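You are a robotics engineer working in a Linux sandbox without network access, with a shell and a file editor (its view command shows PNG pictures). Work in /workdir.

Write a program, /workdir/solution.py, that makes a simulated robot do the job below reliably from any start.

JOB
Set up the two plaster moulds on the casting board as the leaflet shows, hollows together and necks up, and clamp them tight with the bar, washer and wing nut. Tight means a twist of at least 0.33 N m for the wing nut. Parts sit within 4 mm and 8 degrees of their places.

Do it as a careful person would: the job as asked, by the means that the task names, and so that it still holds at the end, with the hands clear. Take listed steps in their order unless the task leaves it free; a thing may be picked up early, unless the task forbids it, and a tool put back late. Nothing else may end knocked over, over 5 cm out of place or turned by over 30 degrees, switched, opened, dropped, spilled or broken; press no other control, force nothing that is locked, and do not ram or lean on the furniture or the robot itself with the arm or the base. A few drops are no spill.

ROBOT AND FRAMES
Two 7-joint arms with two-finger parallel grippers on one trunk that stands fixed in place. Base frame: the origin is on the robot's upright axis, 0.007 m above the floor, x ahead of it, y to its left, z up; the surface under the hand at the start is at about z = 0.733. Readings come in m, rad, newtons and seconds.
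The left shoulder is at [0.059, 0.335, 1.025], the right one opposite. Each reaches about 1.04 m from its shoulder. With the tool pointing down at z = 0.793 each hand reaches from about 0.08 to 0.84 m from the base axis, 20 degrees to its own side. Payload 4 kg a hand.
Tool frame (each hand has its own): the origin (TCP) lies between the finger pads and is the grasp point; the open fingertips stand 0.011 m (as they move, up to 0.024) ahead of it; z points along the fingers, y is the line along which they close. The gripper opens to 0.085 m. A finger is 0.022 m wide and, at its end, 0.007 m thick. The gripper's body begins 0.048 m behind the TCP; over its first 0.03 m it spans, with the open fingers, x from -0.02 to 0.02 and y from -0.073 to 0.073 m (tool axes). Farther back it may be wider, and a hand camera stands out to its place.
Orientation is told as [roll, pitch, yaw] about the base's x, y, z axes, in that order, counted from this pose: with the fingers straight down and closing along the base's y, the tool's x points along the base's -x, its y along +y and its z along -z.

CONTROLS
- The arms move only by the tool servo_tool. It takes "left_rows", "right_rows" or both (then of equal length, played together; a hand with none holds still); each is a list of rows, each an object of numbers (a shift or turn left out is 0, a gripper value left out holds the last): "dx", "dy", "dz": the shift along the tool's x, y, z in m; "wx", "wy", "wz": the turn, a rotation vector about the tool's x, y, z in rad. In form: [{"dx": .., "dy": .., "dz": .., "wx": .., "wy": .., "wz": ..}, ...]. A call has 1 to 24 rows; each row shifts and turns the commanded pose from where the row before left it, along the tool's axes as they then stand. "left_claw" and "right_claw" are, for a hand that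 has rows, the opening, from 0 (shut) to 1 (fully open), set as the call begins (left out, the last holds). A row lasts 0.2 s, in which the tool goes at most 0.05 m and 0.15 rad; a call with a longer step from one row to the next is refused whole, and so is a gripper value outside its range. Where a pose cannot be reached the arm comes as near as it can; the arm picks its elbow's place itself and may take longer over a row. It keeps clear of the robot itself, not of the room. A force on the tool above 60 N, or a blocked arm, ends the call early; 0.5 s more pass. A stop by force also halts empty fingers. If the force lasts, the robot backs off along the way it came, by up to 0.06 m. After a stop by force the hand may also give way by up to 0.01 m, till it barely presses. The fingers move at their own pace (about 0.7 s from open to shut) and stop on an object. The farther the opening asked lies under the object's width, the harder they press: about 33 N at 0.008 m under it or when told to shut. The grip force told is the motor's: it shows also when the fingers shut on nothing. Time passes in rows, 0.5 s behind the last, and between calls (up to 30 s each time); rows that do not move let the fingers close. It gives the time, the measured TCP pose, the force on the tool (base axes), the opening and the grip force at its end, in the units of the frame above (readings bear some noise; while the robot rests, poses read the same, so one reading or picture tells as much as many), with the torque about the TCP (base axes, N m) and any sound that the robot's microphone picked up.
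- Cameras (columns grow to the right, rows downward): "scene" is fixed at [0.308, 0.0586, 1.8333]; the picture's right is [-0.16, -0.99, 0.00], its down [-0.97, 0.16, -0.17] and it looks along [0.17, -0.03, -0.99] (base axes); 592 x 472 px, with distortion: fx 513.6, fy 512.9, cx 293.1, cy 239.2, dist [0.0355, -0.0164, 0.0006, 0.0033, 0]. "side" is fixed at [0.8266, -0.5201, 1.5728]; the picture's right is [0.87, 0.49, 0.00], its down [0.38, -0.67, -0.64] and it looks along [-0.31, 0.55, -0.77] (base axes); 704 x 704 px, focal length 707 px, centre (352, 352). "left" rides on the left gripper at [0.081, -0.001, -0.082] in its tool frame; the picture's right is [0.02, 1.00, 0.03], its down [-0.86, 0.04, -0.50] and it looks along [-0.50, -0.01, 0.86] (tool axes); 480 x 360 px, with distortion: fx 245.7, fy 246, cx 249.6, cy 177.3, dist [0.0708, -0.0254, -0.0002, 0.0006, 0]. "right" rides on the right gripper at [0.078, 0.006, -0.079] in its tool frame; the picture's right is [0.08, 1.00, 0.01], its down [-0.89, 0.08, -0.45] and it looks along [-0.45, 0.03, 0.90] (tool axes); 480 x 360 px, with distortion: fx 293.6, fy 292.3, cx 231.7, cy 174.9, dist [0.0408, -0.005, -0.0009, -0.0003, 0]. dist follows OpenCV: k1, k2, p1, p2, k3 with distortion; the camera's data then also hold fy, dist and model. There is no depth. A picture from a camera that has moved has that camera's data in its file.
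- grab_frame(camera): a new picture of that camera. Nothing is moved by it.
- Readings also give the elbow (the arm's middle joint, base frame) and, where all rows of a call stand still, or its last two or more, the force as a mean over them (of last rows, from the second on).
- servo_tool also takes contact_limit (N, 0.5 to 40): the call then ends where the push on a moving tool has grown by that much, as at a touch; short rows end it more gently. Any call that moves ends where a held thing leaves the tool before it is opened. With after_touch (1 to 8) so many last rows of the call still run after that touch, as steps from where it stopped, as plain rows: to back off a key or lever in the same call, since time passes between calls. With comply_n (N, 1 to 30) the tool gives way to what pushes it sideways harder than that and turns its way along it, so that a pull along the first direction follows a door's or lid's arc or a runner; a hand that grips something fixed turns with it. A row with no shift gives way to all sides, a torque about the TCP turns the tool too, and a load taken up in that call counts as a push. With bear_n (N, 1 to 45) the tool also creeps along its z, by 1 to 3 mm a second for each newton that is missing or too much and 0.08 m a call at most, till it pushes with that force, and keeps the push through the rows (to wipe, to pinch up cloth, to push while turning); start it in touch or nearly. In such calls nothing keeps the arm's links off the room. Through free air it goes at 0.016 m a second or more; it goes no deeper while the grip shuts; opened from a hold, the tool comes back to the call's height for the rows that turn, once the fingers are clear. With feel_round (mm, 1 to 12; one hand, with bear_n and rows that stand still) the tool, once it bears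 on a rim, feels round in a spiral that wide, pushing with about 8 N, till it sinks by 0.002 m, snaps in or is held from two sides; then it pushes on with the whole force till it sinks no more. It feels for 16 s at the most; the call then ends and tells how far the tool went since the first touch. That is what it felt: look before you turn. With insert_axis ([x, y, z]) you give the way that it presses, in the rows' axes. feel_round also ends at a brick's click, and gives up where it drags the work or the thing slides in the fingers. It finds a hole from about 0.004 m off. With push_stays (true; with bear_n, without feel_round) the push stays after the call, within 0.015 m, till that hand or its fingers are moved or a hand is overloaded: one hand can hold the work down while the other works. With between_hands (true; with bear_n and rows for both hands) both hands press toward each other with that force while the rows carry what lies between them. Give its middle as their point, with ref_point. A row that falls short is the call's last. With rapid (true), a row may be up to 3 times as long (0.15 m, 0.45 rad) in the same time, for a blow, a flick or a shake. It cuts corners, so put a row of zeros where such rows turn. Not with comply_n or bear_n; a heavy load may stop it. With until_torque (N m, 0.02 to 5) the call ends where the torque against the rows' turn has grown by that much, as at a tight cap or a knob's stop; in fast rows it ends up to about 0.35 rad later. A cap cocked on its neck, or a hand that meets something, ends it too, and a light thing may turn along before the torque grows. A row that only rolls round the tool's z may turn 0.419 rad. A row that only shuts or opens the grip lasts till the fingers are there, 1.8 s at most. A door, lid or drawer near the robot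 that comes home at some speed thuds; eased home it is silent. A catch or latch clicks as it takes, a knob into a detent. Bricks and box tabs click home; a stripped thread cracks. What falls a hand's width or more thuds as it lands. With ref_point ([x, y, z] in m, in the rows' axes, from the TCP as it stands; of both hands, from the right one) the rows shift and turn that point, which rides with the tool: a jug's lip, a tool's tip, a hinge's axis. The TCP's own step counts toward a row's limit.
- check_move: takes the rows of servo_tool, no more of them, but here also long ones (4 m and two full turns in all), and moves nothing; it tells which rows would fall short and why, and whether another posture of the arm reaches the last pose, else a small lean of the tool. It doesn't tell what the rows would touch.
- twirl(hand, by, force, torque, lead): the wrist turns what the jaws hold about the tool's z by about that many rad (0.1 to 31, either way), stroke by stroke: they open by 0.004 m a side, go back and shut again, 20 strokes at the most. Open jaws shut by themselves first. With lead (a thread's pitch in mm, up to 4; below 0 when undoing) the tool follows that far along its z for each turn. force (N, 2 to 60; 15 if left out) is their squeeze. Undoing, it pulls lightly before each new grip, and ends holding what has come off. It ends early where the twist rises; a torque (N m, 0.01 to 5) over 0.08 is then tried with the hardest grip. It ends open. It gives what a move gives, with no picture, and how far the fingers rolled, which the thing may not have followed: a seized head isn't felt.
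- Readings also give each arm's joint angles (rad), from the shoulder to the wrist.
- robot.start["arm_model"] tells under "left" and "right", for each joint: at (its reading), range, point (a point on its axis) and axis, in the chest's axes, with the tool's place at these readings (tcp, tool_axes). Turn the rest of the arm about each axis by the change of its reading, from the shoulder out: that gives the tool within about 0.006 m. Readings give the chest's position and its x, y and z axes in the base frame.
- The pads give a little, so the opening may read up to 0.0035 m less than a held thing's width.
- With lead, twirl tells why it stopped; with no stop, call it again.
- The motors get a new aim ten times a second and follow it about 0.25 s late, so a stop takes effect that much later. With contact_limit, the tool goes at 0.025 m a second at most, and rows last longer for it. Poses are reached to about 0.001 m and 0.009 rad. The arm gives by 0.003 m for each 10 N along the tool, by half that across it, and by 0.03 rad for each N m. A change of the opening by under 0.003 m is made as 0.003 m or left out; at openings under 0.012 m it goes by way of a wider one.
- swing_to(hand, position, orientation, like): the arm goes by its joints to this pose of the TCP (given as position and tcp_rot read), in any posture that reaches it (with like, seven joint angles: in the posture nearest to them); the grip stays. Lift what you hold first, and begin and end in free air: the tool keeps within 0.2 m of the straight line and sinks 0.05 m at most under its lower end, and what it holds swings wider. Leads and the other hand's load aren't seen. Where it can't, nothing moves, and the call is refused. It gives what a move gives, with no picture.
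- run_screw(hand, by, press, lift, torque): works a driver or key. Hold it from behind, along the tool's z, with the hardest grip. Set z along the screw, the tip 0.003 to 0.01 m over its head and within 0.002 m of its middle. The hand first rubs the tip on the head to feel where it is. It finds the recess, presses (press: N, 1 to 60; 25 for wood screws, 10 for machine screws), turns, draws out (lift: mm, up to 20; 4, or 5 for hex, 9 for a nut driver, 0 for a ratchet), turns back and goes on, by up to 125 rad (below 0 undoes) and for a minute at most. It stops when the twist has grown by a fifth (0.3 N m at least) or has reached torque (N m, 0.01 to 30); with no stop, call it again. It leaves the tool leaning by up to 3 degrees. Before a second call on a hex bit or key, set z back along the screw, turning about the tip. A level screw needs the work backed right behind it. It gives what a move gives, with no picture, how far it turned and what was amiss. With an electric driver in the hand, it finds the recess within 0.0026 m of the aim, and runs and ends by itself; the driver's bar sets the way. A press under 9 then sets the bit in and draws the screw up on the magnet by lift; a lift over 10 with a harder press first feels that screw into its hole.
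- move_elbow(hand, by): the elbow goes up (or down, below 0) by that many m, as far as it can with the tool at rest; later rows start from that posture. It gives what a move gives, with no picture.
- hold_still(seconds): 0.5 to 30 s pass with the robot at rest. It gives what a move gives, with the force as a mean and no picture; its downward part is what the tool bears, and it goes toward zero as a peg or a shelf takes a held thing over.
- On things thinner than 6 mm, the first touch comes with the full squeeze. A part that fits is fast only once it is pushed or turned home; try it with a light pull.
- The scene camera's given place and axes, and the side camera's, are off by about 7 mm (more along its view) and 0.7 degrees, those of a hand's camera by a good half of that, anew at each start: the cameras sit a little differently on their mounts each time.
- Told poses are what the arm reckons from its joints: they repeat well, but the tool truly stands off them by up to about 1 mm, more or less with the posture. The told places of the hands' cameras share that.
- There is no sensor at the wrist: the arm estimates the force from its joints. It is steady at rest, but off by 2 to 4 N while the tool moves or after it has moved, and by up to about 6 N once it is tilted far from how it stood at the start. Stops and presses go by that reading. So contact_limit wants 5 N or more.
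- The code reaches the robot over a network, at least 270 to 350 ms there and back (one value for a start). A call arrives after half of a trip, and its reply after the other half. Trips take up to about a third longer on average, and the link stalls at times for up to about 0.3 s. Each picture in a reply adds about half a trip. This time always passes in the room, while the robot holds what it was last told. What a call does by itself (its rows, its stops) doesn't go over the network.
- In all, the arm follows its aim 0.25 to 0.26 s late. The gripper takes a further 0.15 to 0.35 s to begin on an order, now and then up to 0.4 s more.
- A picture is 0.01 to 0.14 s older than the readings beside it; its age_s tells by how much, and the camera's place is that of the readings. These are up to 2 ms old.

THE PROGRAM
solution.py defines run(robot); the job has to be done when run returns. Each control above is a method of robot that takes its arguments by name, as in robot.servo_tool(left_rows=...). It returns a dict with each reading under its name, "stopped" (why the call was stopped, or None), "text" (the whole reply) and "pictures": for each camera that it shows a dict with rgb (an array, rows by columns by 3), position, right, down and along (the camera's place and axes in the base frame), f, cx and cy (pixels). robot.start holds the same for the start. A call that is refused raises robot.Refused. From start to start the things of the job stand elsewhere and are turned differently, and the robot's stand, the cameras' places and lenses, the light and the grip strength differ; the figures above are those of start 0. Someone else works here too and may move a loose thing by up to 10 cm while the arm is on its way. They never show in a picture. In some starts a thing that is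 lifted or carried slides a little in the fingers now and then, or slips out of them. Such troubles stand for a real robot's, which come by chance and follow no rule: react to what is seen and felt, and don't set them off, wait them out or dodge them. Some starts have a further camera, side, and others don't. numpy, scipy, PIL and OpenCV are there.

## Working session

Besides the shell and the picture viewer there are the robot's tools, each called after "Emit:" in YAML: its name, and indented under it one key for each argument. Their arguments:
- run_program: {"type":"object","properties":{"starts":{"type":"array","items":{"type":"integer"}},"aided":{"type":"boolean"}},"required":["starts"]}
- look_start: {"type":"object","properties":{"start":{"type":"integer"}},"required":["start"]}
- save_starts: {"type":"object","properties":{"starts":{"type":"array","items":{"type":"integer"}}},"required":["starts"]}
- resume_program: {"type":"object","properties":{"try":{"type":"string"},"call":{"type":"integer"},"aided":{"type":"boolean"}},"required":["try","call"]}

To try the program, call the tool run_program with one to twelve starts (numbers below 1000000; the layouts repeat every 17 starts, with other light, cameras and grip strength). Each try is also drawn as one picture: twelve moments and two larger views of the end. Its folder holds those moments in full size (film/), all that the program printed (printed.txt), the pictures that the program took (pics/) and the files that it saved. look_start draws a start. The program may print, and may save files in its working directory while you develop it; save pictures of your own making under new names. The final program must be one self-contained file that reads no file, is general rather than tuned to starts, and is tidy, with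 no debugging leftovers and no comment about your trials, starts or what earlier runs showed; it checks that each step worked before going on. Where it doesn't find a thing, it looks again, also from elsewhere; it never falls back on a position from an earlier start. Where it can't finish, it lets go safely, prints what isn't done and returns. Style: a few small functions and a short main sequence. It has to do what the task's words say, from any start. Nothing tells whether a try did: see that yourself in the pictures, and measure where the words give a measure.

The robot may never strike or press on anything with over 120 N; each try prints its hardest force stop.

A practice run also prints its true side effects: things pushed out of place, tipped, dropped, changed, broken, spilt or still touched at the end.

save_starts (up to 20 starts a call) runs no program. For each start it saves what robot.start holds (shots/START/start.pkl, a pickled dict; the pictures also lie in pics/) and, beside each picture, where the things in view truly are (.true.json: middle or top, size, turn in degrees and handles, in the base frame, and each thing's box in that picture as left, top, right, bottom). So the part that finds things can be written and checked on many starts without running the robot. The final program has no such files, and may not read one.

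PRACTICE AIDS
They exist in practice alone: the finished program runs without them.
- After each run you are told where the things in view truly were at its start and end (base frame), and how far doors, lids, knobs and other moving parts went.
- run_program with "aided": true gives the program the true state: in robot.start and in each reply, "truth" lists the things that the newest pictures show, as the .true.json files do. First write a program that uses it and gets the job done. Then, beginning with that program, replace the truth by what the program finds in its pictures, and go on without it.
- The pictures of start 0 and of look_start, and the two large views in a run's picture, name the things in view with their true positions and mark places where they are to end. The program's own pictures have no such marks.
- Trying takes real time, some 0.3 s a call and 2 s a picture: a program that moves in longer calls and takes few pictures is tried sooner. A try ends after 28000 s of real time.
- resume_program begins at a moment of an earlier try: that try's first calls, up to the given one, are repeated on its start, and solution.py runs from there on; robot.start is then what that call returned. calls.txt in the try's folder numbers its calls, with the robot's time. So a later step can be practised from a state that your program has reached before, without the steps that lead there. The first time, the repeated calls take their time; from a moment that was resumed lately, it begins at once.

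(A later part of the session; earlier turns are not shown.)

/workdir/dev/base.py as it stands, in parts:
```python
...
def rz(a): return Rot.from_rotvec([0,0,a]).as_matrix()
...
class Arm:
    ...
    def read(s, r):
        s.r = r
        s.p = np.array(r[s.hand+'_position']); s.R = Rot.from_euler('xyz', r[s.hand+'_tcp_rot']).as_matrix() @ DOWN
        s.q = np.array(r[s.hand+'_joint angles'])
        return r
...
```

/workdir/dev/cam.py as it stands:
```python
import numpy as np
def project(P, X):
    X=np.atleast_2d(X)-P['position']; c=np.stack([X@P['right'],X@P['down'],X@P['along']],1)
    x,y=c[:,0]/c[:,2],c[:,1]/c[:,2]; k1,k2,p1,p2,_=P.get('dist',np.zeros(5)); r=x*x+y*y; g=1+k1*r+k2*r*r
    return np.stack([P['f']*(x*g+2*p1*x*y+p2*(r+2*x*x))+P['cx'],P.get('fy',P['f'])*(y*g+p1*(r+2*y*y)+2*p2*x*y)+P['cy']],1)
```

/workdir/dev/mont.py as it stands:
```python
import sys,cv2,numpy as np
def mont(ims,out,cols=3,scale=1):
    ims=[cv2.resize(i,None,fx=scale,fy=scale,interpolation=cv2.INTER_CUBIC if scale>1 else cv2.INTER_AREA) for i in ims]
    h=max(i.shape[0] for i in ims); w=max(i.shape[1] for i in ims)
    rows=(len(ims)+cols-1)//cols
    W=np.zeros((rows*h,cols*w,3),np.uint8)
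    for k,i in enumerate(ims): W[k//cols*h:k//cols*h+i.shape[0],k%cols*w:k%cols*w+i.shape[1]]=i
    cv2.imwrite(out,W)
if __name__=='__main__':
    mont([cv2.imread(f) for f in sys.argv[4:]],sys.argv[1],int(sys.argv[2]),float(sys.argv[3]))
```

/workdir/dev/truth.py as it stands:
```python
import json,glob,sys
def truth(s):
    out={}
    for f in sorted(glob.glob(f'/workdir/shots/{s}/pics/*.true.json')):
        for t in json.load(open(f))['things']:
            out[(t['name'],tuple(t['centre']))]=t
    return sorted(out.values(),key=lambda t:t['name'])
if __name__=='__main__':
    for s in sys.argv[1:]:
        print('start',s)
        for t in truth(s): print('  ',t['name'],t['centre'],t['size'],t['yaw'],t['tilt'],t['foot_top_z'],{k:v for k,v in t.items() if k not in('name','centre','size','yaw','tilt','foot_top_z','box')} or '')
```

View /workdir/pics/a.png

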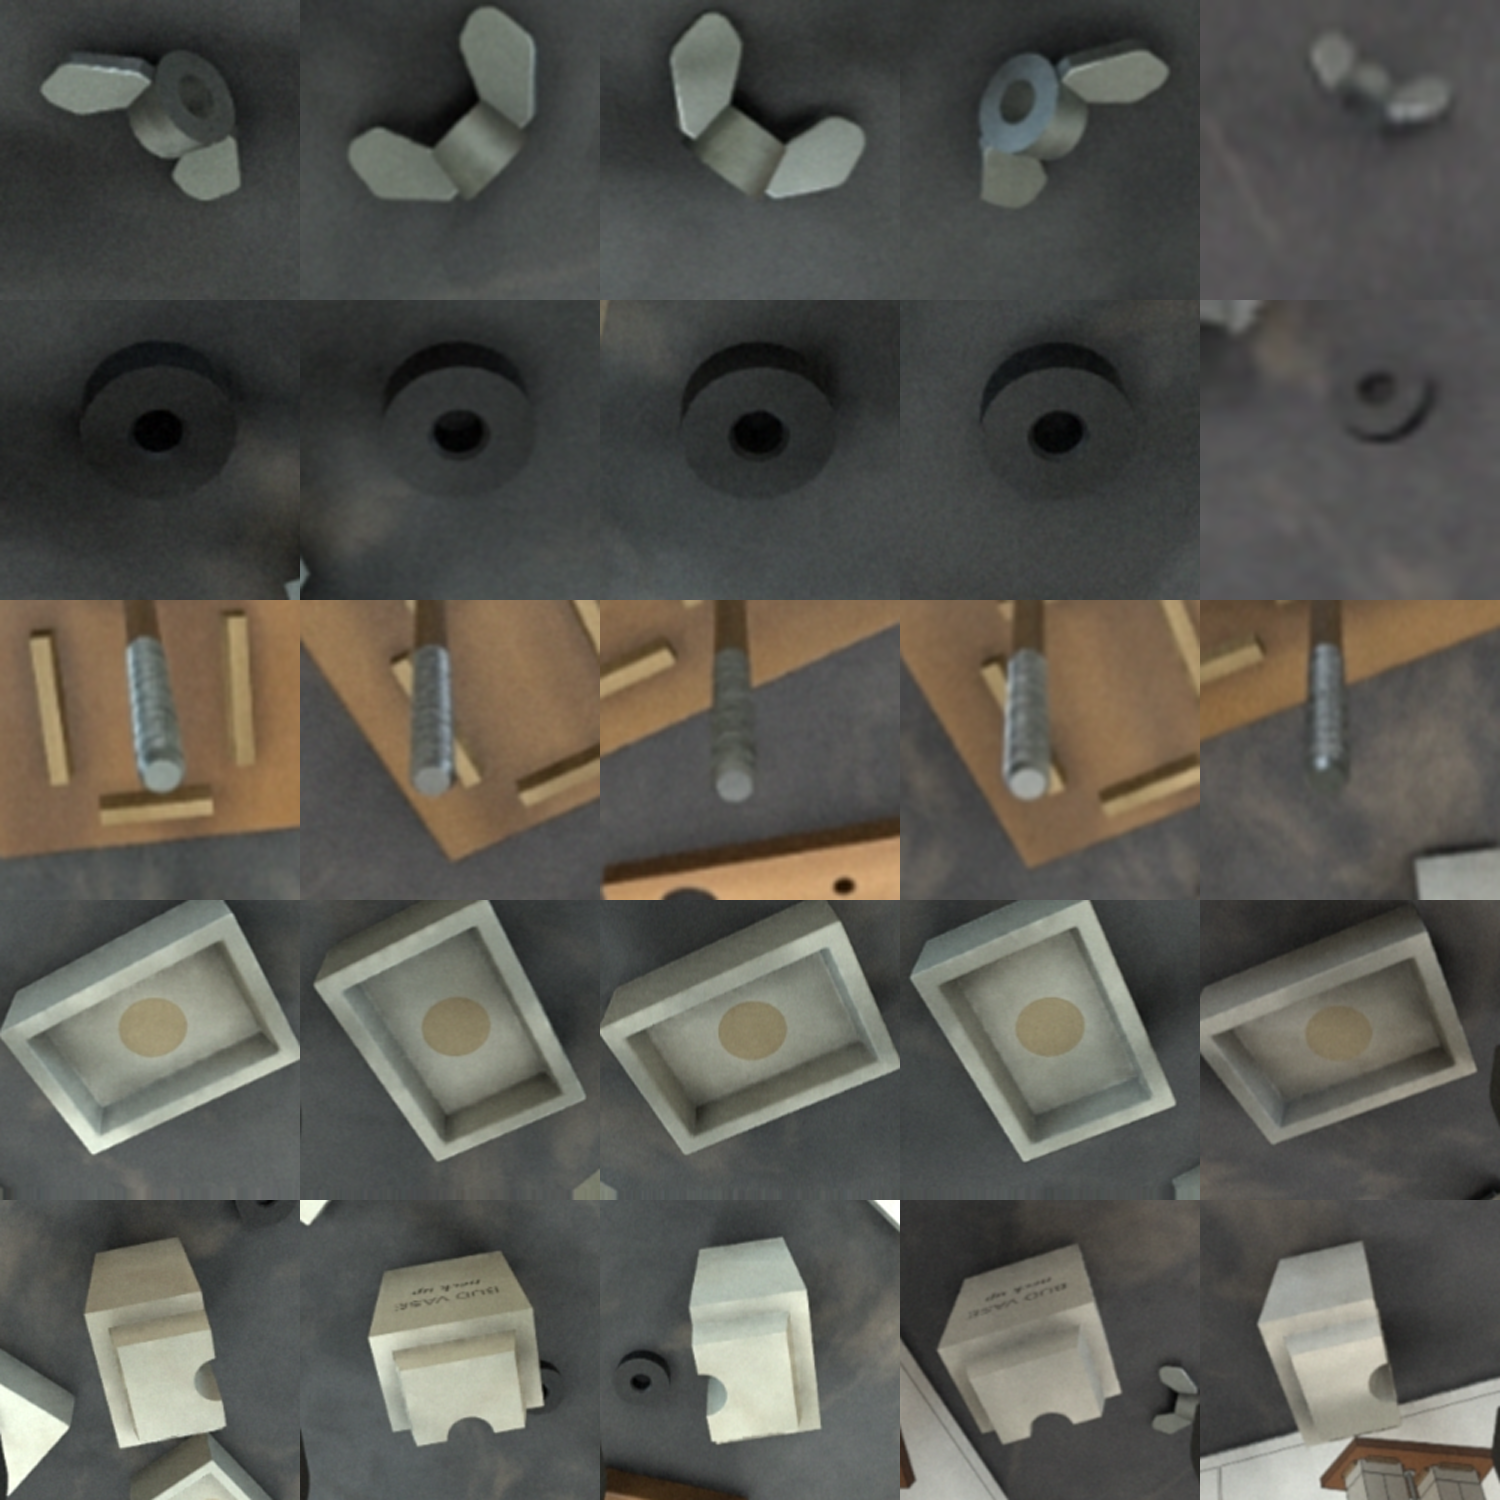

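```bash
cd /workdir; python3 - <<'E'
import sys,numpy as np
sys.path.insert(0,'dev')
from truth import truth
np.set_printoptions(precision=2,suppress=True,linewidth=200)
names=['casting board','clamp bar','mould collar','mould foot','mould half','thrust washer','wing nut']
M=np.array([np.concatenate([[t for t in truth(s) if t['name']==n][0]['size'] for n in names]) for s in range(17)])*1000
u,sv,vt=np.linalg.svd(M); sc=u[:,0]/u[0,0]; d=vt[0]*sv[0]*u[0,0]
print((sc*100)); 
for n,x in zip(names,d.reshape(-1,3)): print(n,x)
print(np.abs(M-np.outer(sc,d)).max(0))
E
python3 - <<'E'
import pickle,sys,cv2,numpy as np
sys.path.insert(0,'/workdir/dev')
from mont import mont
from cam import project
from truth import truth
from base import *
s=pickle.load(open('/workdir/runs/005_start4/shots.pkl','rb'))
T=truth(4)
def ortho(x,c,yaw,w,h,res):
    gx,gy=np.meshgrid(np.arange(-w/2,w/2,res),-np.arange(-h/2,h/2,res))
    X=np.stack([gx.ravel(),gy.ravel(),0*gx.ravel()],1)@rz(np.radians(yaw)).T*1.022+c
    u=project(x['pic'],X).reshape(*gx.shape,2).astype(np.float32)
    im=cv2.remap(np.ascontiguousarray(x['pic']['rgb'][:,:,::-1]),u[...,0],u[...,1],cv2.INTER_CUBIC)
    return im
ims=[ortho([x for x in s if x['tag']=='casting board'][0],[0.511,-0.024,0.752],-79,0.3,0.14,0.00025),
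ortho([x for x in s if x['tag']=='clamp bar'][0],[0.35,-0.028,0.746],85,0.3,0.07,0.00025)]
cv2.imwrite('/workdir/pics/a.png',np.vstack(ims))
E
```

```text
[100.    97.86  98.35 102.18 102.08  98.35 102.04 100.78  98.16 105.78 112.13 107.09 107.38  97.4  111.4  104.19 109.12]
casting board [242.95 113.89 166.79]
clamp bar [186.06  39.96  13.34]
mould collar [72.16 51.08 33.29]
mould foot [72.16 51.08 24.57]
mould half [35.91 51.08 80.95]
thrust washer [26.62 25.31  8.56]
wing nut [43.32 18.01 22.46]
[0.47 0.52 0.56 0.52 0.52 0.45 0.49 0.52 0.55 0.49 0.52 0.45 0.54 0.52 0.59 0.51 0.5  0.47 0.48 0.46 0.49]
```

View /workdir/pics/a.png

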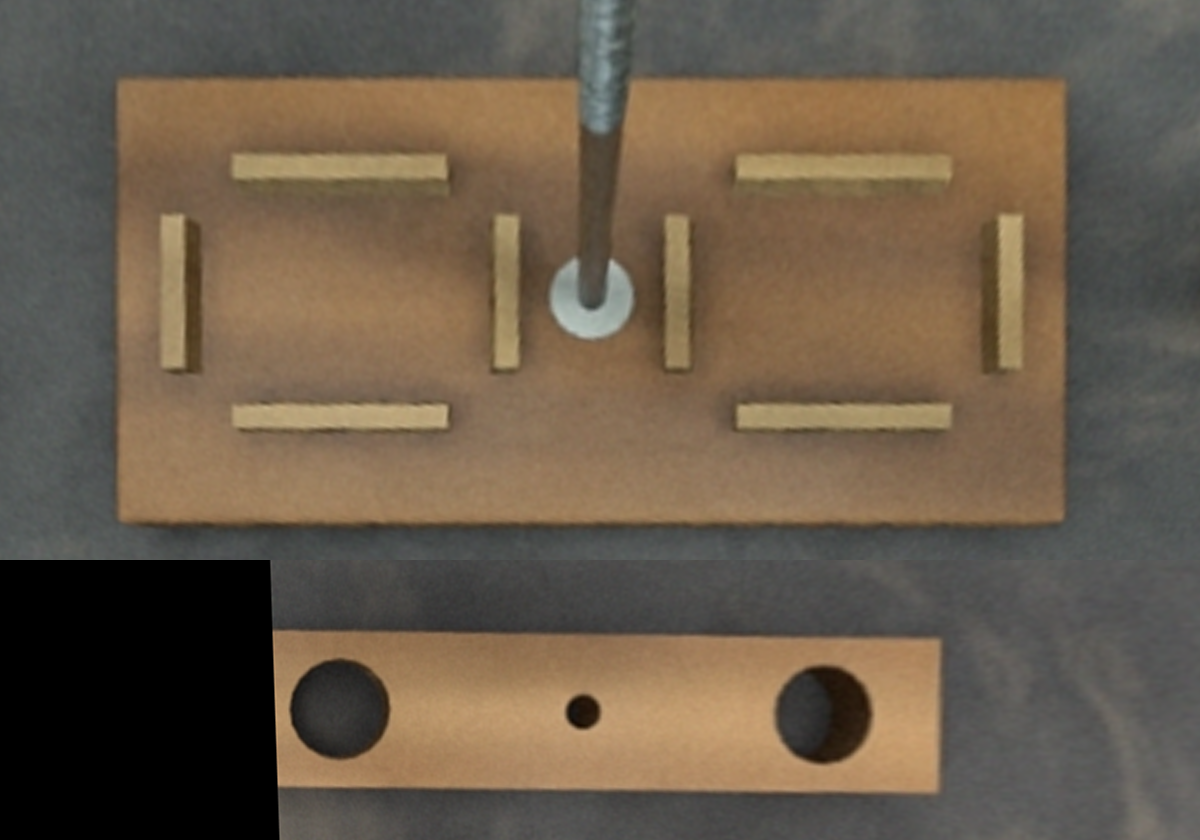

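```bash
cd /workdir; mkdir -p src; cat > src/a_geometry.py <<'E'
"""Sets up two plaster moulds on the casting board and clamps them with bar, washer and wing nut.

Things are found by fitting their edges to the pictures of the hand cameras. A pose is a 4 x 4 matrix in the
base frame; a part's own frame has its origin in the middle of its underside.
"""
import cv2
import numpy as np
from scipy.spatial.transform import Rotation

MM = 1e-3
UP = np.array([0.0, 0.0, 1.0])


# ---------------------------------------------------------------- poses

def shift(x=0.0, y=0.0, z=0.0):
    pose = np.eye(4)
    pose[:3, 3] = x, y, z
    return pose


def turn(x=0.0, y=0.0, z=0.0):
    pose = np.eye(4)
    pose[:3, :3] = cv2.Rodrigues(np.array([x, y, z], float))[0]
    return pose


def nudge(six):
    return shift(*six[:3]) @ turn(*six[3:6])


def level(x, y, z, yaw=0.0):
    return shift(x, y, z) @ turn(z=yaw)


def inv(pose):
    return np.linalg.inv(pose)


def apply(pose, points):
    return np.asarray(points) @ pose[:3, :3].T + pose[:3, 3]


def rotvec(pose):
    return Rotation.from_matrix(pose[:3, :3]).as_rotvec()


def yaw_of(pose):
    return np.arctan2(pose[1, 0], pose[0, 0])


def norm(vectors):
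    return np.linalg.norm(vectors, axis=-1)


def unit(vectors):
    return vectors / np.maximum(norm(vectors), 1e-12)[..., None]


def wrap(angle):
    return (angle + np.pi) % (2 * np.pi) - np.pi


E
cat > src/b_shape.py <<'E'
# ---------------------------------------------------------------- the parts' shapes

class Shape:
    """Points on a part's edges, with the faces that meet there, and boxes that fill it. Drawn in mm."""

    def __init__(self, size):
        self.size = np.array(size) * MM
        self.edges = np.zeros((0, 4, 3))
        self.smooth = np.zeros(0, bool)
        self.boxes = np.zeros((0, 2, 3))

    def edge(self, a, b, face1, face2, smooth=False):
        a, b = np.array(a, float), np.array(b, float)
        count = int(np.ceil(norm(b - a) / max(1.5, self.size.max() / MM / 45)))
        rows = [[(a + (b - a) * (i + 0.5) / count) * MM, unit(b - a), face1, face2] for i in range(count)]
        self.edges = np.concatenate([self.edges, rows])
        self.smooth = np.append(self.smooth, [smooth] * count)

    def wall(self, outline, low, high, rounded=False):
        """An upright wall along a line of points, with the material on its left."""
        normals = [np.array([b[1] - a[1], a[0] - b[0], 0.0]) for a, b in zip(outline, outline[1:])]
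        closed = np.allclose(outline[0], outline[-1])
        for i, (a, b) in enumerate(zip(outline, outline[1:])):
            self.edge([*a, high], [*b, high], normals[i], UP)
            self.edge([*a, low], [*b, low], normals[i], -UP)
            if i or closed:
                self.edge([*a, low], [*a, high], normals[i], normals[i - 1], rounded)
        return self

    def fill(self, x0, x1, y0, y1, low, high):
        self.boxes = np.concatenate([self.boxes, np.array([[[x0, y0, low], [x1, y1, high]]]) * MM])
        return self

    def block(self, length, width, low, high, x=0.0, y=0.0):
        self.wall(rectangle(length, width) + [x, y], low, high)
        return self.fill(x - length / 2, x + length / 2, y - width / 2, y + width / 2, low, high)

    def post(self, radius, low, high):
        self.wall(circle(radius), low, high, rounded=True)
        for a, b in ((0.92, 0.38), (0.7, 0.7), (0.38, 0.92)):
            self.fill(-a * radius, a * radius, -b * radius, b * radius, low, high)
        return self

    def rim(self, outline, height, face=UP):
        for a, b in zip(outline, outline[1:]):
            self.edge([*a, height], [*b, height], face, face)
        return self

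    def without(self, where):
        keep = ~where(*(self.edges[:, 0].T / MM))
        self.edges, self.smooth = self.edges[keep], self.smooth[keep]
        return self


def rectangle(length, width):
    return np.array([[-1, -1], [1, -1], [1, 1], [-1, 1], [-1, -1]]) * [length / 2, width / 2]


def circle(radius, start=0.0, end=2 * np.pi):
    angles = np.linspace(start, end, int(round((end - start) / np.pi * 12)) + 1)
    return radius * np.column_stack([np.cos(angles), np.sin(angles)])


E
cat > src/d_view.py <<'E'
# ---------------------------------------------------------------- fitting shapes to pictures

class View:
    """One picture, with its camera's pose and the boxes of the hand that shows in it."""

    def __init__(self, picture, tool=None, opening=0.0, correction=None):
        self.rgb = np.asarray(picture["rgb"])
        self.told = np.eye(4)
        axes = np.column_stack([picture["right"], picture["down"], picture["along"]])
        self.told[:3, :3] = Rotation.from_matrix(axes).as_matrix()
        self.told[:3, 3] = picture["position"]
        self.pose = self.told if correction is None else self.told @ correction
        self.focal = np.array([picture["f"], picture.get("fy", picture["f"])])
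        self.centre = np.array([picture["cx"], picture["cy"]]) - 0.5
        self.dist = np.array(picture.get("dist", np.zeros(5)), float)
        self.tone = cv2.GaussianBlur(np.log(self.rgb.astype(np.float32) + 30), (0, 0), 0.7)
        self.tool = tool
        self.hand = [] if tool is None else [(hand_boxes(opening, 2.5 * MM)[:-2], tool)]

    def pixels(self, points):
        """Where points given in the camera's frame show."""
        flat = points[..., :2] / np.maximum(points[..., 2:], 1e-3)
        flat = np.clip(flat, -1.5, 1.5)
        x, y = flat[..., 0], flat[..., 1]
        k1, k2, p1, p2 = self.dist[:4]
        r = x * x + y * y
        gain = 1 + k1 * r + k2 * r * r
        bent = [x * gain + 2 * p1 * x * y + p2 * (r + 2 * x * x), y * gain + p1 * (r + 2 * y * y) + 2 * p2 * x * y]
        return np.stack(bent, -1) * self.focal + self.centre

    def project(self, points):
        return self.pixels(apply(inv(self.pose), points))

    def on_plane(self, pixels, height):
        flat = (np.array(pixels, float).reshape(-1, 1, 2) - self.centre) / self.focal
        flat = cv2.undistortPoints(flat, np.eye(3), self.dist)[:, 0]
        rays = np.column_stack([flat, np.ones(len(flat))]) @ self.pose[:3, :3].T
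        return self.pose[:3, 3] + rays * (height - self.pose[2, 3]) / np.minimum(rays[:, 2:], -1e-3)

    def inside(self, pixels, margin=3):
        return np.all((pixels > margin) & (pixels < np.array(self.rgb.shape[1::-1]) - 1 - margin), axis=-1)

    def sample(self, pixels, image=None):
        pixels = pixels.astype(np.float32)
        return cv2.remap(self.tone if image is None else image, pixels[..., 0], pixels[..., 1], cv2.INTER_LINEAR,
                         borderMode=cv2.BORDER_REPLICATE)


def hand_boxes(opening, margin=0.0):
    """Fingertips, finger links, palm, wrist and camera, as boxes in the tool frame."""
    half, tip = opening / 2 / MM, tip_ahead(opening) / MM
    finger = [[[-11, half, tip - 38], [11, half + 8, tip]],
              [[-8, half + 6, tip - 38], [8, half + 14, tip - 10]],
              [[-14, half + 2, tip - 62], [14, half + 27, tip - 36]]]
    mirrored = [[[a[0], -b[1], a[2]], [b[0], -a[1], b[2]]] for a, b in finger]
    body = [[[-20, -73, -110], [20, 73, -48]], [[-40, -45, -330], [40, 45, -72]],
            [[30, -25, -125], [105, 25, -62]], [[30, -50, -190], [85, 50, -125]]]
    return np.array(finger + mirrored + body, float) * MM + np.array([[-margin], [margin]])


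def tip_ahead(opening):
    """How far the fingertips stand ahead of the TCP."""
    return np.sqrt(0.057 ** 2 - (opening / 2 - 0.005) ** 2) - 0.0325


def hidden(eye, points, boxes):
    """Which points lie behind one of the boxes, seen from the eye."""
    rays = points - eye
    rays = np.where(np.abs(rays) < 1e-9, 1e-9, rays)[:, None]
    a, b = (boxes[:, 0] + 0.1 * MM - eye) / rays, (boxes[:, 1] - 0.1 * MM - eye) / rays
    enter, leave = np.minimum(a, b).max(2), np.maximum(a, b).min(2)
    return ((enter < leave) & (enter < 1) & (leave > 0)).any(1)


def visible_edges(view, shape, pose, others=()):
    """The shape's edge points that the view can show, their pixels and the edges' normals in the picture."""
    eye = apply(inv(pose), view.pose[:3, 3])
    facing = np.einsum("nkj,nj->nk", shape.edges[:, 2:], eye - shape.edges[:, 0]) > 0
    edges = shape.edges[np.where(shape.smooth, facing[:, 0] != facing[:, 1], facing.any(1))]
    for boxes, place in [(shape.boxes, pose), *view.hand, *others]:
        local = inv(place) @ pose
        edges = edges[~hidden(apply(local, eye), apply(local, edges[:, 0]), boxes)]
    pixels = view.project(apply(pose, edges[:, 0]))
    along = unit(view.project(apply(pose, edges[:, 0] + 0.1 * MM * edges[:, 1])) - pixels)
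    keep = view.inside(pixels)
    return edges[keep, 0], pixels[keep], along[keep, ::-1] * [1, -1]


def edge_strength(view, pixels, normals, reach):
    """The picture's contrast across each edge, at every half pixel from -reach to reach."""
    steps = np.arange(-reach - 0.5, reach + 0.75, 0.5)
    line = pixels[:, None] + normals[:, None] * steps[:, None]
    along = (normals[:, ::-1] * [1, -1])[:, None]
    tone = sum(view.sample(line + k * along) for k in (-1, 0, 1)) / 3
    return norm(tone[:, 2:] - tone[:, :-2])


def match_edges(view, shape, pose, others, reach):
    """For each visible edge point: the point, the nearest clear edge in the picture, its normal, a weight."""
    points, pixels, normals = visible_edges(view, shape, pose, others)
    if not len(points):
        return points, pixels, normals, np.zeros(0)
    strength = edge_strength(view, pixels, normals, reach)
    left, middle, right = strength[:, :-2], strength[:, 1:-1], strength[:, 2:]
    steps = np.arange(-reach + 0.5, reach - 0.25, 0.5)
    peaks = middle * (middle >= left) * (middle > right)
    best = (np.arange(len(points)), np.argmax(peaks / (peaks + 0.2) * np.exp(-(steps / reach) ** 2), 1))
    bend = np.minimum(left[best] - 2 * middle[best] + right[best], -1e-6)
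    offset = steps[best[1]] + np.clip(0.25 * (left[best] - right[best]) / bend, -0.25, 0.25)
    return points, pixels + normals * offset[:, None], normals, np.clip((peaks[best] - 0.02) / 0.12, 0, 1)


def fit(sightings, place, spread, reaches=(8, 5, 3, 2, 2), start=None):
    """Finds the numbers x that lay the shapes' edges on those in the pictures.

    A sighting is (view, shape, boxes that may hide it); place(x) gives each sighting's pose, and spread how far
    each number is expected to lie from zero. Returns x and, for each sighting, the share of its edges found.
    """
    spread = np.array(spread, float)
    x = np.zeros(len(spread)) if start is None else np.array(start, float)

    def misses(x):
        return [np.sum((view.project(apply(pose, points)) - found) * normals, 1)
                for (view, _, _), pose, (points, found, normals, _) in zip(sightings, place(x), matches)]

    for reach in reaches:
        matches = [match_edges(view, shape, pose, others, reach)
                   for (view, shape, others), pose in zip(sightings, place(x))]
        clear = np.concatenate([match[3] for match in matches])
        miss = np.concatenate(misses(x))
        slopes = np.column_stack([(np.concatenate(misses(x + step)) - miss) / 1e-3 for step in np.diag(spread) * 1e-3])
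        change = np.zeros(len(x))
        for width in (reach, reach / 2, reach / 4, reach / 4):
            weighted = slopes.T * (clear / (1 + ((miss + slopes @ change) / width) ** 2) ** 2)
            change = -np.linalg.solve(weighted @ slopes + np.eye(len(x)), weighted @ miss + x / spread)
        x += change * spread
    return x, [np.sum(np.sqrt(match[3]) * np.exp(-miss ** 2)) / max(len(miss), 20)
               for match, miss in zip(matches, misses(x))]


E
cat > dev/lib.py <<'E'
import glob,sys,pickle,time
sys.path.insert(0,'/workdir/dev')
exec(''.join(open(f).read() for f in sorted(glob.glob('/workdir/src/*.py'))))
from mont import mont
from truth import truth
np.set_printoptions(precision=2,suppress=True,linewidth=200)
SCALES=np.array([100.,97.86,98.35,102.18,102.08,98.35,102.04,100.78,98.16,105.78,112.13,107.09,107.38,97.4,111.4,104.19,109.12])*0.00949
def S(s): return np.diag([s,s,s,1.])
def draw(view,items,z=2,crop=None,size=None):
    im=cv2.resize(np.ascontiguousarray(view.rgb[:,:,::-1]),None,fx=z,fy=z,interpolation=cv2.INTER_CUBIC); allp=[]
    for k,(shape,pose,*o) in enumerate(items):
        _,px,_=visible_edges(view,shape,pose,o[0] if o else ())
        for u in (px+0.5)*z-0.5: cv2.circle(im,tuple(np.round(u).astype(int)),1 if z>2 else 0,[(0,255,0),(0,0,255),(255,0,255),(255,200,0)][k%4],-1)
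        allp.append(px)
    if crop and len(allp[0]):
        p=allp[0]*z; c=(p.max(0)+p.min(0))/2; r=int((p.max(0)-p.min(0)).max()+crop*z)
        im=cv2.resize(cv2.getRectSubPix(im,(r,r),tuple(c)),(size,size),interpolation=cv2.INTER_AREA)
    return im
def load_shots(f):
    out=[]
    for x in pickle.load(open(f,'rb')):
        T=np.eye(4); T[:3,:3]=x['R']; T[:3,3]=x['p']
        v=View(x['pic'],T if x['hand'] in('left','right') else None,x['opening']); v.tag=x['tag']; v.name=x['hand']; v.opening=x['opening']; out.append(v)
    return out
E
cat > dev/measure.py <<'E'
from lib import *
V=load_shots('/workdir/runs/005_start4/shots.pkl'); T=truth(4); sc=SCALES[4]; Z=0.7323
def board(p):
    s=Shape((256,120,175.7)).block(256,120,0,p['t'])
    for e in(-1,1):
        for k in(-1,1):
            s.block(p['fl'],p['fw'],p['t'],p['t']+p['fh'],e*p['c'],k*p['fy']).block(p['fw'],p['fs'],p['t'],p['t']+p['fh'],e*p['c']+k*p['fx'])
    return s.post(p['r'],130,173).post(3.4,p['t']+2,130).rim(circle(p['fr']),p['fz']).rim(circle(p['tr']),p['top'])
def foot(p):
    s=Shape((76,54,26)).wall(rectangle(p['L'],p['W']),0,p['H']).wall(rectangle(p['pl'],p['pw'])[::-1],p['fl'],p['H']).rim(circle(p['r']),p['fl'])
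    return s.fill(-37.8,37.8,-26.8,26.8,0,p['fl']).fill(-37.8,37.8,p['pw']/2,26.7,0,25.7).fill(-37.8,37.8,-26.7,-p['pw']/2,0,25.7).fill(p['pl']/2,37.8,-26.7,26.7,0,25.7).fill(-37.8,-p['pl']/2,-26.7,26.7,0,25.7)
def half(p):
    a=-p['L']/2
    s=Shape((38,54,85.3)).block(p['L'],p['W'],p['z0'],p['z1']).block(p['sl'],p['sw'],p['z1'],p['H'],a+p['sl']/2).block(p['sl'],p['bw'],0,p['z0'],a+p['sl']/2)
    s.without(lambda x,y,z:(x<a+0.1)&(abs(y)<np.where(z>80,7.5,np.where(z<1,12,20.5))))
    return s.rim(circle(p['r'],-np.pi/2,np.pi/2)+[a,0],p['H'])
def collar(p): return Shape((76,54,35)).block(p['L'],p['W'],0,p['h']).post(p['r'],p['h'],p['H']).rim(circle(p['ri']),p['H'])
def bar(p): return Shape((196,42,14)).block(p['L'],p['W'],0,p['H']).rim(circle(p['r']),p['H']).rim(circle(p['R'])+[p['c'],0],p['H']).rim(circle(p['R'])-[p['c'],0],p['H'])
def washer(p): return Shape((28,28,9)).post(p['R'],0,p['H']).rim(circle(p['r']),p['H'])
G={'casting board':(board,dict(t=15,fl=57,fw=6,fh=8,c=66,fy=33,fs=40,fx=44,r=4,fr=11,fz=17,tr=3,top=175.7)),
'mould foot':(foot,dict(L=76,W=54,H=26,pl=64,pw=42,fl=10,r=11)),
'mould half':(half,dict(L=37.8,W=54,z0=16,z1=72,sl=31,sw=40,bw=40,H=85.3,r=7)),
'mould collar':(collar,dict(L=76,W=54,h=24,r=10,H=35,ri=7)),
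'clamp bar':(bar,dict(L=196,W=42,H=14,r=5,R=13,c=66)),
'thrust washer':(washer,dict(R=14,H=9,r=4.5))}
def tpose(t): return level(*t['centre'][:2],Z,np.radians(t['yaw']))
C={'left':np.zeros(6),'right':np.zeros(6)}
def bundle(name,views,P0,cal,dims,per_view,state=None,reaches=(8,5,3,2,2)):
    f,p=G[name]; keys=list(p) if dims else []
    n=len(views); 
    sp=np.array(([.004]*3+[.01]*3)*2+[2.]*len(keys)+([per_view]*3+[per_view*2]*2+[per_view*10])*n+[.002,.002,.001,.02])
    if not cal: sp[:12]=1e-7
    x=np.zeros(len(sp)); x[:12]=np.r_[C['left'],C['right']]; x0=x.copy()
    if cal: x0[:12]=0
    if state is not None: x[12+len(keys):]=state
    def poses(x):
        o=[]
        for i,v in enumerate(views):
            v.pose=v.told@nudge(x[:6] if v.name=='left' else x[6:12]); k=12+len(keys)+6*i
            o.append(P0[i]@level(*x[-4:])@nudge(x[k:k+6])@S(sc))
        return o
    for reach in reaches:
        cur=dict(p); cur.update({k:p[k]+x[12+j] for j,k in enumerate(keys)}); sh=f(cur); D=[]
        for k in keys:
            for e in (1e-5,-1e-5,3e-7):
                s2=f({**cur,k:cur[k]+e})
                if len(s2.edges)==len(sh.edges): D.append((s2.edges[:,0]-sh.edges[:,0])/e); break
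            else: D.append(0*sh.edges[:,0])
        D=np.array(D).reshape(len(keys),len(sh.edges),3); xk=x[12:12+len(keys)].copy()
        from scipy.spatial import cKDTree
        tree=cKDTree(sh.edges[:,0])
        M=[match_edges(v,sh,P,(),reach) for v,P in zip(views,poses(x))]; I=[tree.query(m[0])[1] for m in M]
        def res(x): return np.concatenate([np.sum((v.project(apply(P,m[0]+np.einsum('k,knj->nj',x[12:12+len(keys)]-xk,D[:,i])))-m[1])*m[2],1) for v,P,m,i in zip(views,poses(x),M,I)])
        r=res(x); J=np.column_stack([(res(x+d)-r)/1e-3 for d in np.diag(sp)*1e-3]); w=np.concatenate([m[3] for m in M]); d=np.zeros(len(x))
        for wd in(reach,reach/2,reach/4,reach/4):
            W=J.T*(w/(1+((r+J@d)/wd)**2)**2); d=-np.linalg.solve(W@J+np.eye(len(x)),W@r+(x-x0)/sp)
        x+=d*sp
    r=res(x); print(name,'med',np.median(abs(r[w>.3])).round(2),{k:round(float(p[k]+x[12+j]),2) for j,k in enumerate(keys)},x[-4:]*1000)
    p.update({k:p[k]+x[12+j] for j,k in enumerate(keys)})
    if cal: C['left'],C['right']=x[:6],x[6:12]; print(x[:12]*1000); print('per view',x[12+len(keys):-4].reshape(-1,6).std(0)*1000)
    return x[12+len(keys):],poses(x),f(p)
if __name__=='__main__':
  ims=[]
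  for name in G:
    views=[v for v in V if v.tag==name]
    P0=[tpose(min([t for t in T if t['name']==name],key=lambda t:norm(t['centre'][:2]-v.tool[:2,3]))) for v in views]
    cal=name=='casting board'
    st,_,_=bundle(name,views,P0,cal,False,0.0002 if cal else 0.0004,reaches=(12,8,5,3))
    st,P,sh=bundle(name,views,P0,cal,True,0.0001,st,reaches=(6,5,4,3,2,2))
    st,P,sh=bundle(name,views,P0,cal,True,0.0001,st,reaches=(3,2,2))
    ims+=[draw(views[i],[(sh,P[i])],4,10,480) for i in (1,5)]
  mont(ims,'/workdir/pics/a.png',4); pickle.dump(C,open('/workdir/dev/cal4.pkl','wb'))
E
cd dev; time python3 measure.py
```

```text
casting board med 0.36 {} [ 0.4  -0.74 -0.21 -1.8 ]
[-1.15  2.85 -0.48  0.68 -4.16  0.97  3.54  2.73 -0.49 -0.64 -1.66 -6.45]
per view [0.08 0.11 0.08 0.04 0.04 0.56]
casting board med 0.23 {'t': 17.4, 'fl': 56.52, 'fw': 6.24, 'fh': 7.42, 'c': 66.44, 'fy': 32.92, 'fs': 40.45, 'fx': 43.96, 'r': 4.12, 'fr': 11.35, 'fz': 19.95, 'tr': 3.03, 'top': 174.84} [ 0.41 -0.69 -0.42 -1.24]
[-1.04  4.41 -2.62  3.46 -4.18  0.53  3.8   0.91 -2.62 -9.9  -1.6  -7.77]
per view [0.06 0.05 0.01 0.01 0.01 0.14]
casting board med 0.23 {'t': 17.76, 'fl': 56.53, 'fw': 6.25, 'fh': 7.36, 'c': 66.45, 'fy': 32.92, 'fs': 40.47, 'fx': 43.97, 'r': 4.14, 'fr': 11.35, 'fz': 20.41, 'tr': 3.03, 'top': 174.93} [ 0.42 -0.69 -0.44 -1.22]
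[ -1.06   4.23  -2.88   2.48  -4.09   0.5    3.83   0.81  -2.9  -10.74  -1.63  -7.83]
per view [0.07 0.06 0.01 0.01 0.01 0.16]
mould foot med 0.24 {} [ 0.39 -0.06 -0.68 -9.65]
mould foot med 0.24 {'L': 76.5, 'W': 54.44, 'H': 24.99, 'pl': 64.63, 'pw': 42.56, 'fl': 12.16, 'r': 10.24} [ 0.41 -0.06 -0.7  -9.56]
mould foot med 0.23 {'L': 76.5, 'W': 54.44, 'H': 24.99, 'pl': 64.63, 'pw': 42.56, 'fl': 12.16, 'r': 10.02} [ 0.41 -0.06 -0.7  -9.56]
mould half med 0.47 {} [ 0.44  0.06  2.38 -3.94]
mould half med 0.22 {'L': 38.48, 'W': 54.66, 'z0': 9.04, 'z1': 75.82, 'sl': 29.53, 'sw': 36.96, 'bw': 39.28, 'H': 85.53, 'r': 7.94} [ 0.18 -0.17 -1.34 -3.14]
mould half med 0.21 {'L': 38.47, 'W': 54.69, 'z0': 8.58, 'z1': 75.55, 'sl': 29.53, 'sw': 36.93, 'bw': 38.95, 'H': 85.26, 'r': 7.94} [ 0.18 -0.19 -1.08 -3.21]
mould collar med 0.24 {} [-0.13  0.    1.4  -4.7 ]
mould collar med 0.28 {'L': 76.47, 'W': 54.45, 'h': 25.14, 'r': 7.72, 'H': 34.8, 'ri': 7.74} [-0.15 -0.05 -0.75 -5.44]
mould collar med 0.28 {'L': 76.46, 'W': 54.45, 'h': 25.16, 'r': 7.72, 'H': 34.81, 'ri': 7.74} [-0.15 -0.05 -0.76 -5.43]
clamp bar med 0.25 {} [-0.34  0.43 -0.05 -5.57]
clamp bar med 0.17 {'L': 197.34, 'W': 42.52, 'H': 13.72, 'r': 4.59, 'R': 13.6, 'c': 66.47} [-0.14  0.41 -0.87 -5.56]
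clamp bar med 0.17 {'L': 197.36, 'W': 42.52, 'H': 13.72, 'r': 4.59, 'R': 13.6, 'c': 66.47} [-0.14  0.41 -0.87 -5.56]
thrust washer med 0.28 {} [-0.09  0.12 -1.54 -3.54]
thrust washer med 0.28 {'R': 14.16, 'H': 8.67, 'r': 4.39} [-0.08  0.1  -1.17 -1.29]
thrust washer med 0.27 {'R': 14.16, 'H': 8.68, 'r': 4.35} [-0.08  0.1  -1.17 -1.07]
real	0m27.116s
user	0m32.495s
sys	0m0.506s
```

View /workdir/pics/a.png

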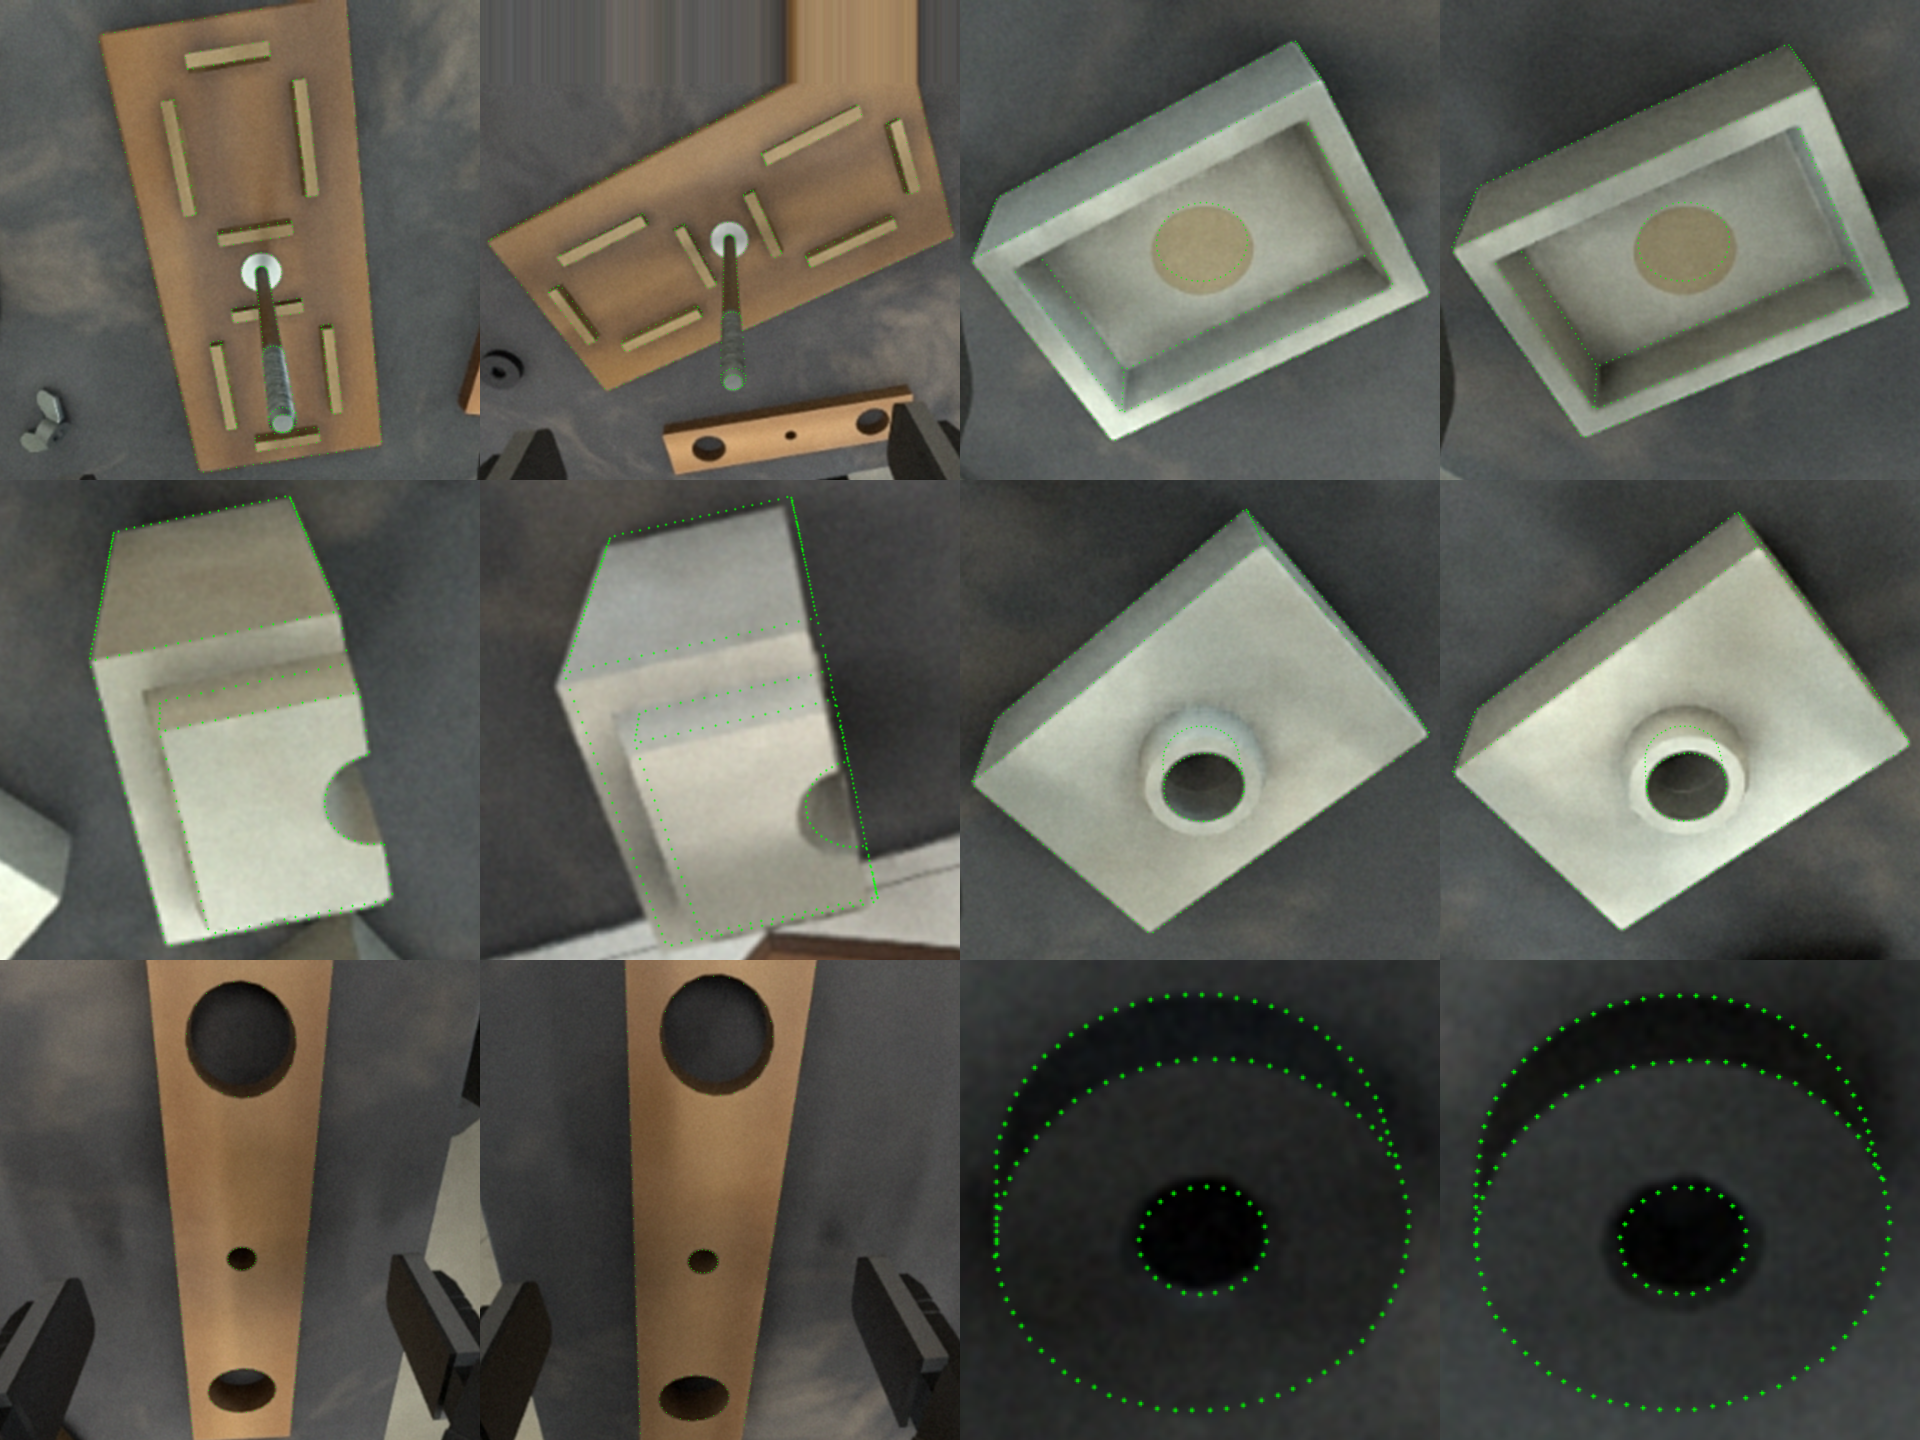

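```bash
cd /workdir; python3 - <<'E'
s=open('src/b_shape.py').read()
a=s.index('    def wall('); b=s.index('    def fill(')
s=s[:a]+'''    def wall(self, outline, low, high, top=None, rounded=False):
        """A wall on a closed outline, with the material on its left; it may taper to another at the top."""
        feet, heads = (np.insert(np.array(line, float), 2, z, 1)
                       for line, z in ((outline, low), (outline if top is None else top, high)))
        faces = unit(np.cross(feet[1:] - feet[:-1], heads[:-1] - feet[:-1]))
        for i, face in enumerate(faces):
            self.edge(heads[i], heads[i + 1], face, UP)
            self.edge(feet[i], feet[i + 1], face, -UP)
            self.edge(feet[i], heads[i], face, faces[i - 1], rounded)
        return self

'''+s[b:]
open('src/b_shape.py','w').write(s)
s=open('dev/measure.py').read()
s=s.replace(".block(256,120,0,p['t'])",".block(p['L'],p['W'],0,p['t'])").replace("e*p['c']","e*66").replace("dict(t=15,fl=57,fw=6,fh=8,c=66,","dict(L=256,W=120,t=18,fl=56,fw=6,fh=7,").replace("fz=17","fz=20")
s=s.replace("wall(rectangle(p['pl'],p['pw'])[::-1],p['fl'],p['H'])","wall(rectangle(p['bl'],p['bw'])[::-1],p['fl'],p['H'],rectangle(p['pl'],p['pw'])[::-1])").replace("pl=64,pw=42,fl=10,r=11","pl=64,pw=42,bl=62,bw=40,fl=15,r=11").replace("rim(circle(p['r']),p['fl'])","rim(circle(p['r']),p['cz'])").replace("fl=15,","fl=15,cz=15,")
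s=s.replace(".block(p['sl'],p['sw'],p['z1'],p['H'],a+p['sl']/2)",".wall(rectangle(p['tl'],p['tw'])+[a+p['tl']/2,0],p['z1'],p['H'],rectangle(p['sl'],p['sw'])+[a+p['sl']/2,0]).fill(a,a+p['sl'],-p['sw']/2,p['sw']/2,70,p['H'])").replace("z0=16,z1=72,sl=31,sw=40,bw=40,H=85.3,r=7","z0=9.6,z1=75.6,sl=29.3,sw=36.6,bw=37,tl=31.5,tw=41,H=85.3,r=8")
s=s.replace(".post(p['r'],p['h'],p['H']).rim(circle(p['ri'])",".wall(circle(p['rb']),p['h'],p['H'],circle(p['r']),True).rim(circle(p['ri'])").replace("h=24,r=10,H=35,ri=7","h=25,r=11,rb=12.5,H=35,ri=8")
s=s.replace("rim(circle(p['r']),p['H'])\nG=","rim(circle(p['r']),p['h']).rim(circle(p['r2']),p['H'])\nG=").replace("dict(R=14,H=9,r=4.5)","dict(R=14,H=9,r=4.4,h=8,r2=5.5)")
s=s.replace("views=[v for v in V if v.tag==name]","views=[v for v in V if v.tag==name and v.tool[0,3]<0.66]").replace("for i in (1,5)]","for i in (1,)]").replace("a.png',4)","a.png',3)")
open('dev/measure.py','w').write(s)
E
cd dev; python3 measure.py | grep -v '{}' | awk 'NR>5' ; python3 - <<'E'
from lib import *
V=load_shots('/workdir/runs/005_start4/shots.pkl'); C=pickle.load(open('cal4.pkl','rb')); sc=SCALES[4]
ims=[]
for v in [v for v in V if v.tag=='wing nut'][1::2]:
    v.pose=v.told@nudge(C['left'])
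    P=level(0.64,0.083,0.739,np.radians(67))@turn(x=np.radians(115))@S(sc)
    gx,gz=np.meshgrid(np.arange(-30,30,.1),-np.arange(-20,20,.1))
    u=v.project(apply(P,np.stack([gx,0*gx+2,gz],-1)*MM)); im=np.clip(v.sample(u,v.rgb)[:,:,::-1]*1.5,0,255).astype(np.uint8)
    im[::50]//=2; im[:,::50]//=2; ims.append(im)
mont(ims,'/workdir/pics/b.png',2)
E
```

```text
casting board med 0.22 {'L': 254.46, 'W': 118.81, 't': 19.02, 'fl': 56.15, 'fw': 6.2, 'fh': 7.24, 'fy': 32.69, 'fs': 40.19, 'fx': 43.67, 'r': 4.13, 'fr': 11.27, 'fz': 21.6, 'tr': 3.01, 'top': 175.0} [ 0.42 -0.69 -0.36 -1.25]
[ -1.     4.47  -2.07   2.36  -4.18   0.53   3.72   0.93  -2.01 -10.89  -1.43  -7.85]
per view [0.07 0.05 0.01 0.01 0.01 0.18]
mould foot med 0.21 {'L': 76.04, 'W': 54.09, 'H': 24.82, 'pl': 64.19, 'pw': 42.28, 'bl': 63.08, 'bw': 41.0, 'fl': 12.15, 'cz': 15.44, 'r': 10.99} [ 0.39 -0.06 -0.32 -9.72]
mould foot med 0.21 {'L': 76.04, 'W': 54.1, 'H': 24.79, 'pl': 64.19, 'pw': 42.28, 'bl': 64.26, 'bw': 41.03, 'fl': 12.09, 'cz': 15.42, 'r': 10.99} [ 0.39 -0.06 -0.3  -9.64]
mould half med 0.19 {'L': 38.21, 'W': 54.31, 'z0': 9.03, 'z1': 75.51, 'sl': 29.33, 'sw': 36.63, 'bw': 37.75, 'tl': 31.85, 'tw': 41.5, 'H': 85.13, 'r': 7.89} [ 0.17 -0.18 -0.84 -3.37]
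mould half med 0.19 {'L': 38.21, 'W': 54.31, 'z0': 8.93, 'z1': 75.42, 'sl': 29.33, 'sw': 36.63, 'bw': 38.18, 'tl': 31.85, 'tw': 41.51, 'H': 85.04, 'r': 7.89} [ 0.17 -0.18 -0.76 -3.36]
mould collar med 0.29 {'L': 75.96, 'W': 54.09, 'h': 24.97, 'r': 11.09, 'rb': 12.46, 'H': 34.45, 'ri': 7.7} [-0.14 -0.05 -0.37 -5.42]
mould collar med 0.29 {'L': 75.96, 'W': 54.08, 'h': 24.96, 'r': 11.09, 'rb': 12.46, 'H': 34.44, 'ri': 7.7} [-0.14 -0.05 -0.36 -5.42]
clamp bar med 0.14 {'L': 196.16, 'W': 42.24, 'H': 13.62, 'r': 4.55, 'R': 13.51, 'c': 66.04} [-0.14  0.41 -0.6  -5.54]
clamp bar med 0.14 {'L': 196.17, 'W': 42.24, 'H': 13.61, 'r': 4.55, 'R': 13.51, 'c': 66.04} [-0.14  0.41 -0.6  -5.52]
thrust washer med 0.27 {'R': 14.05, 'H': 8.63, 'r': 4.4, 'h': 8.0, 'r2': 4.52} [-0.08  0.09 -1.   -0.73]
thrust washer med 0.26 {'R': 14.04, 'H': 8.63, 'r': 4.4, 'h': 8.0, 'r2': 4.5} [-0.08  0.09 -1.   -0.75]
```

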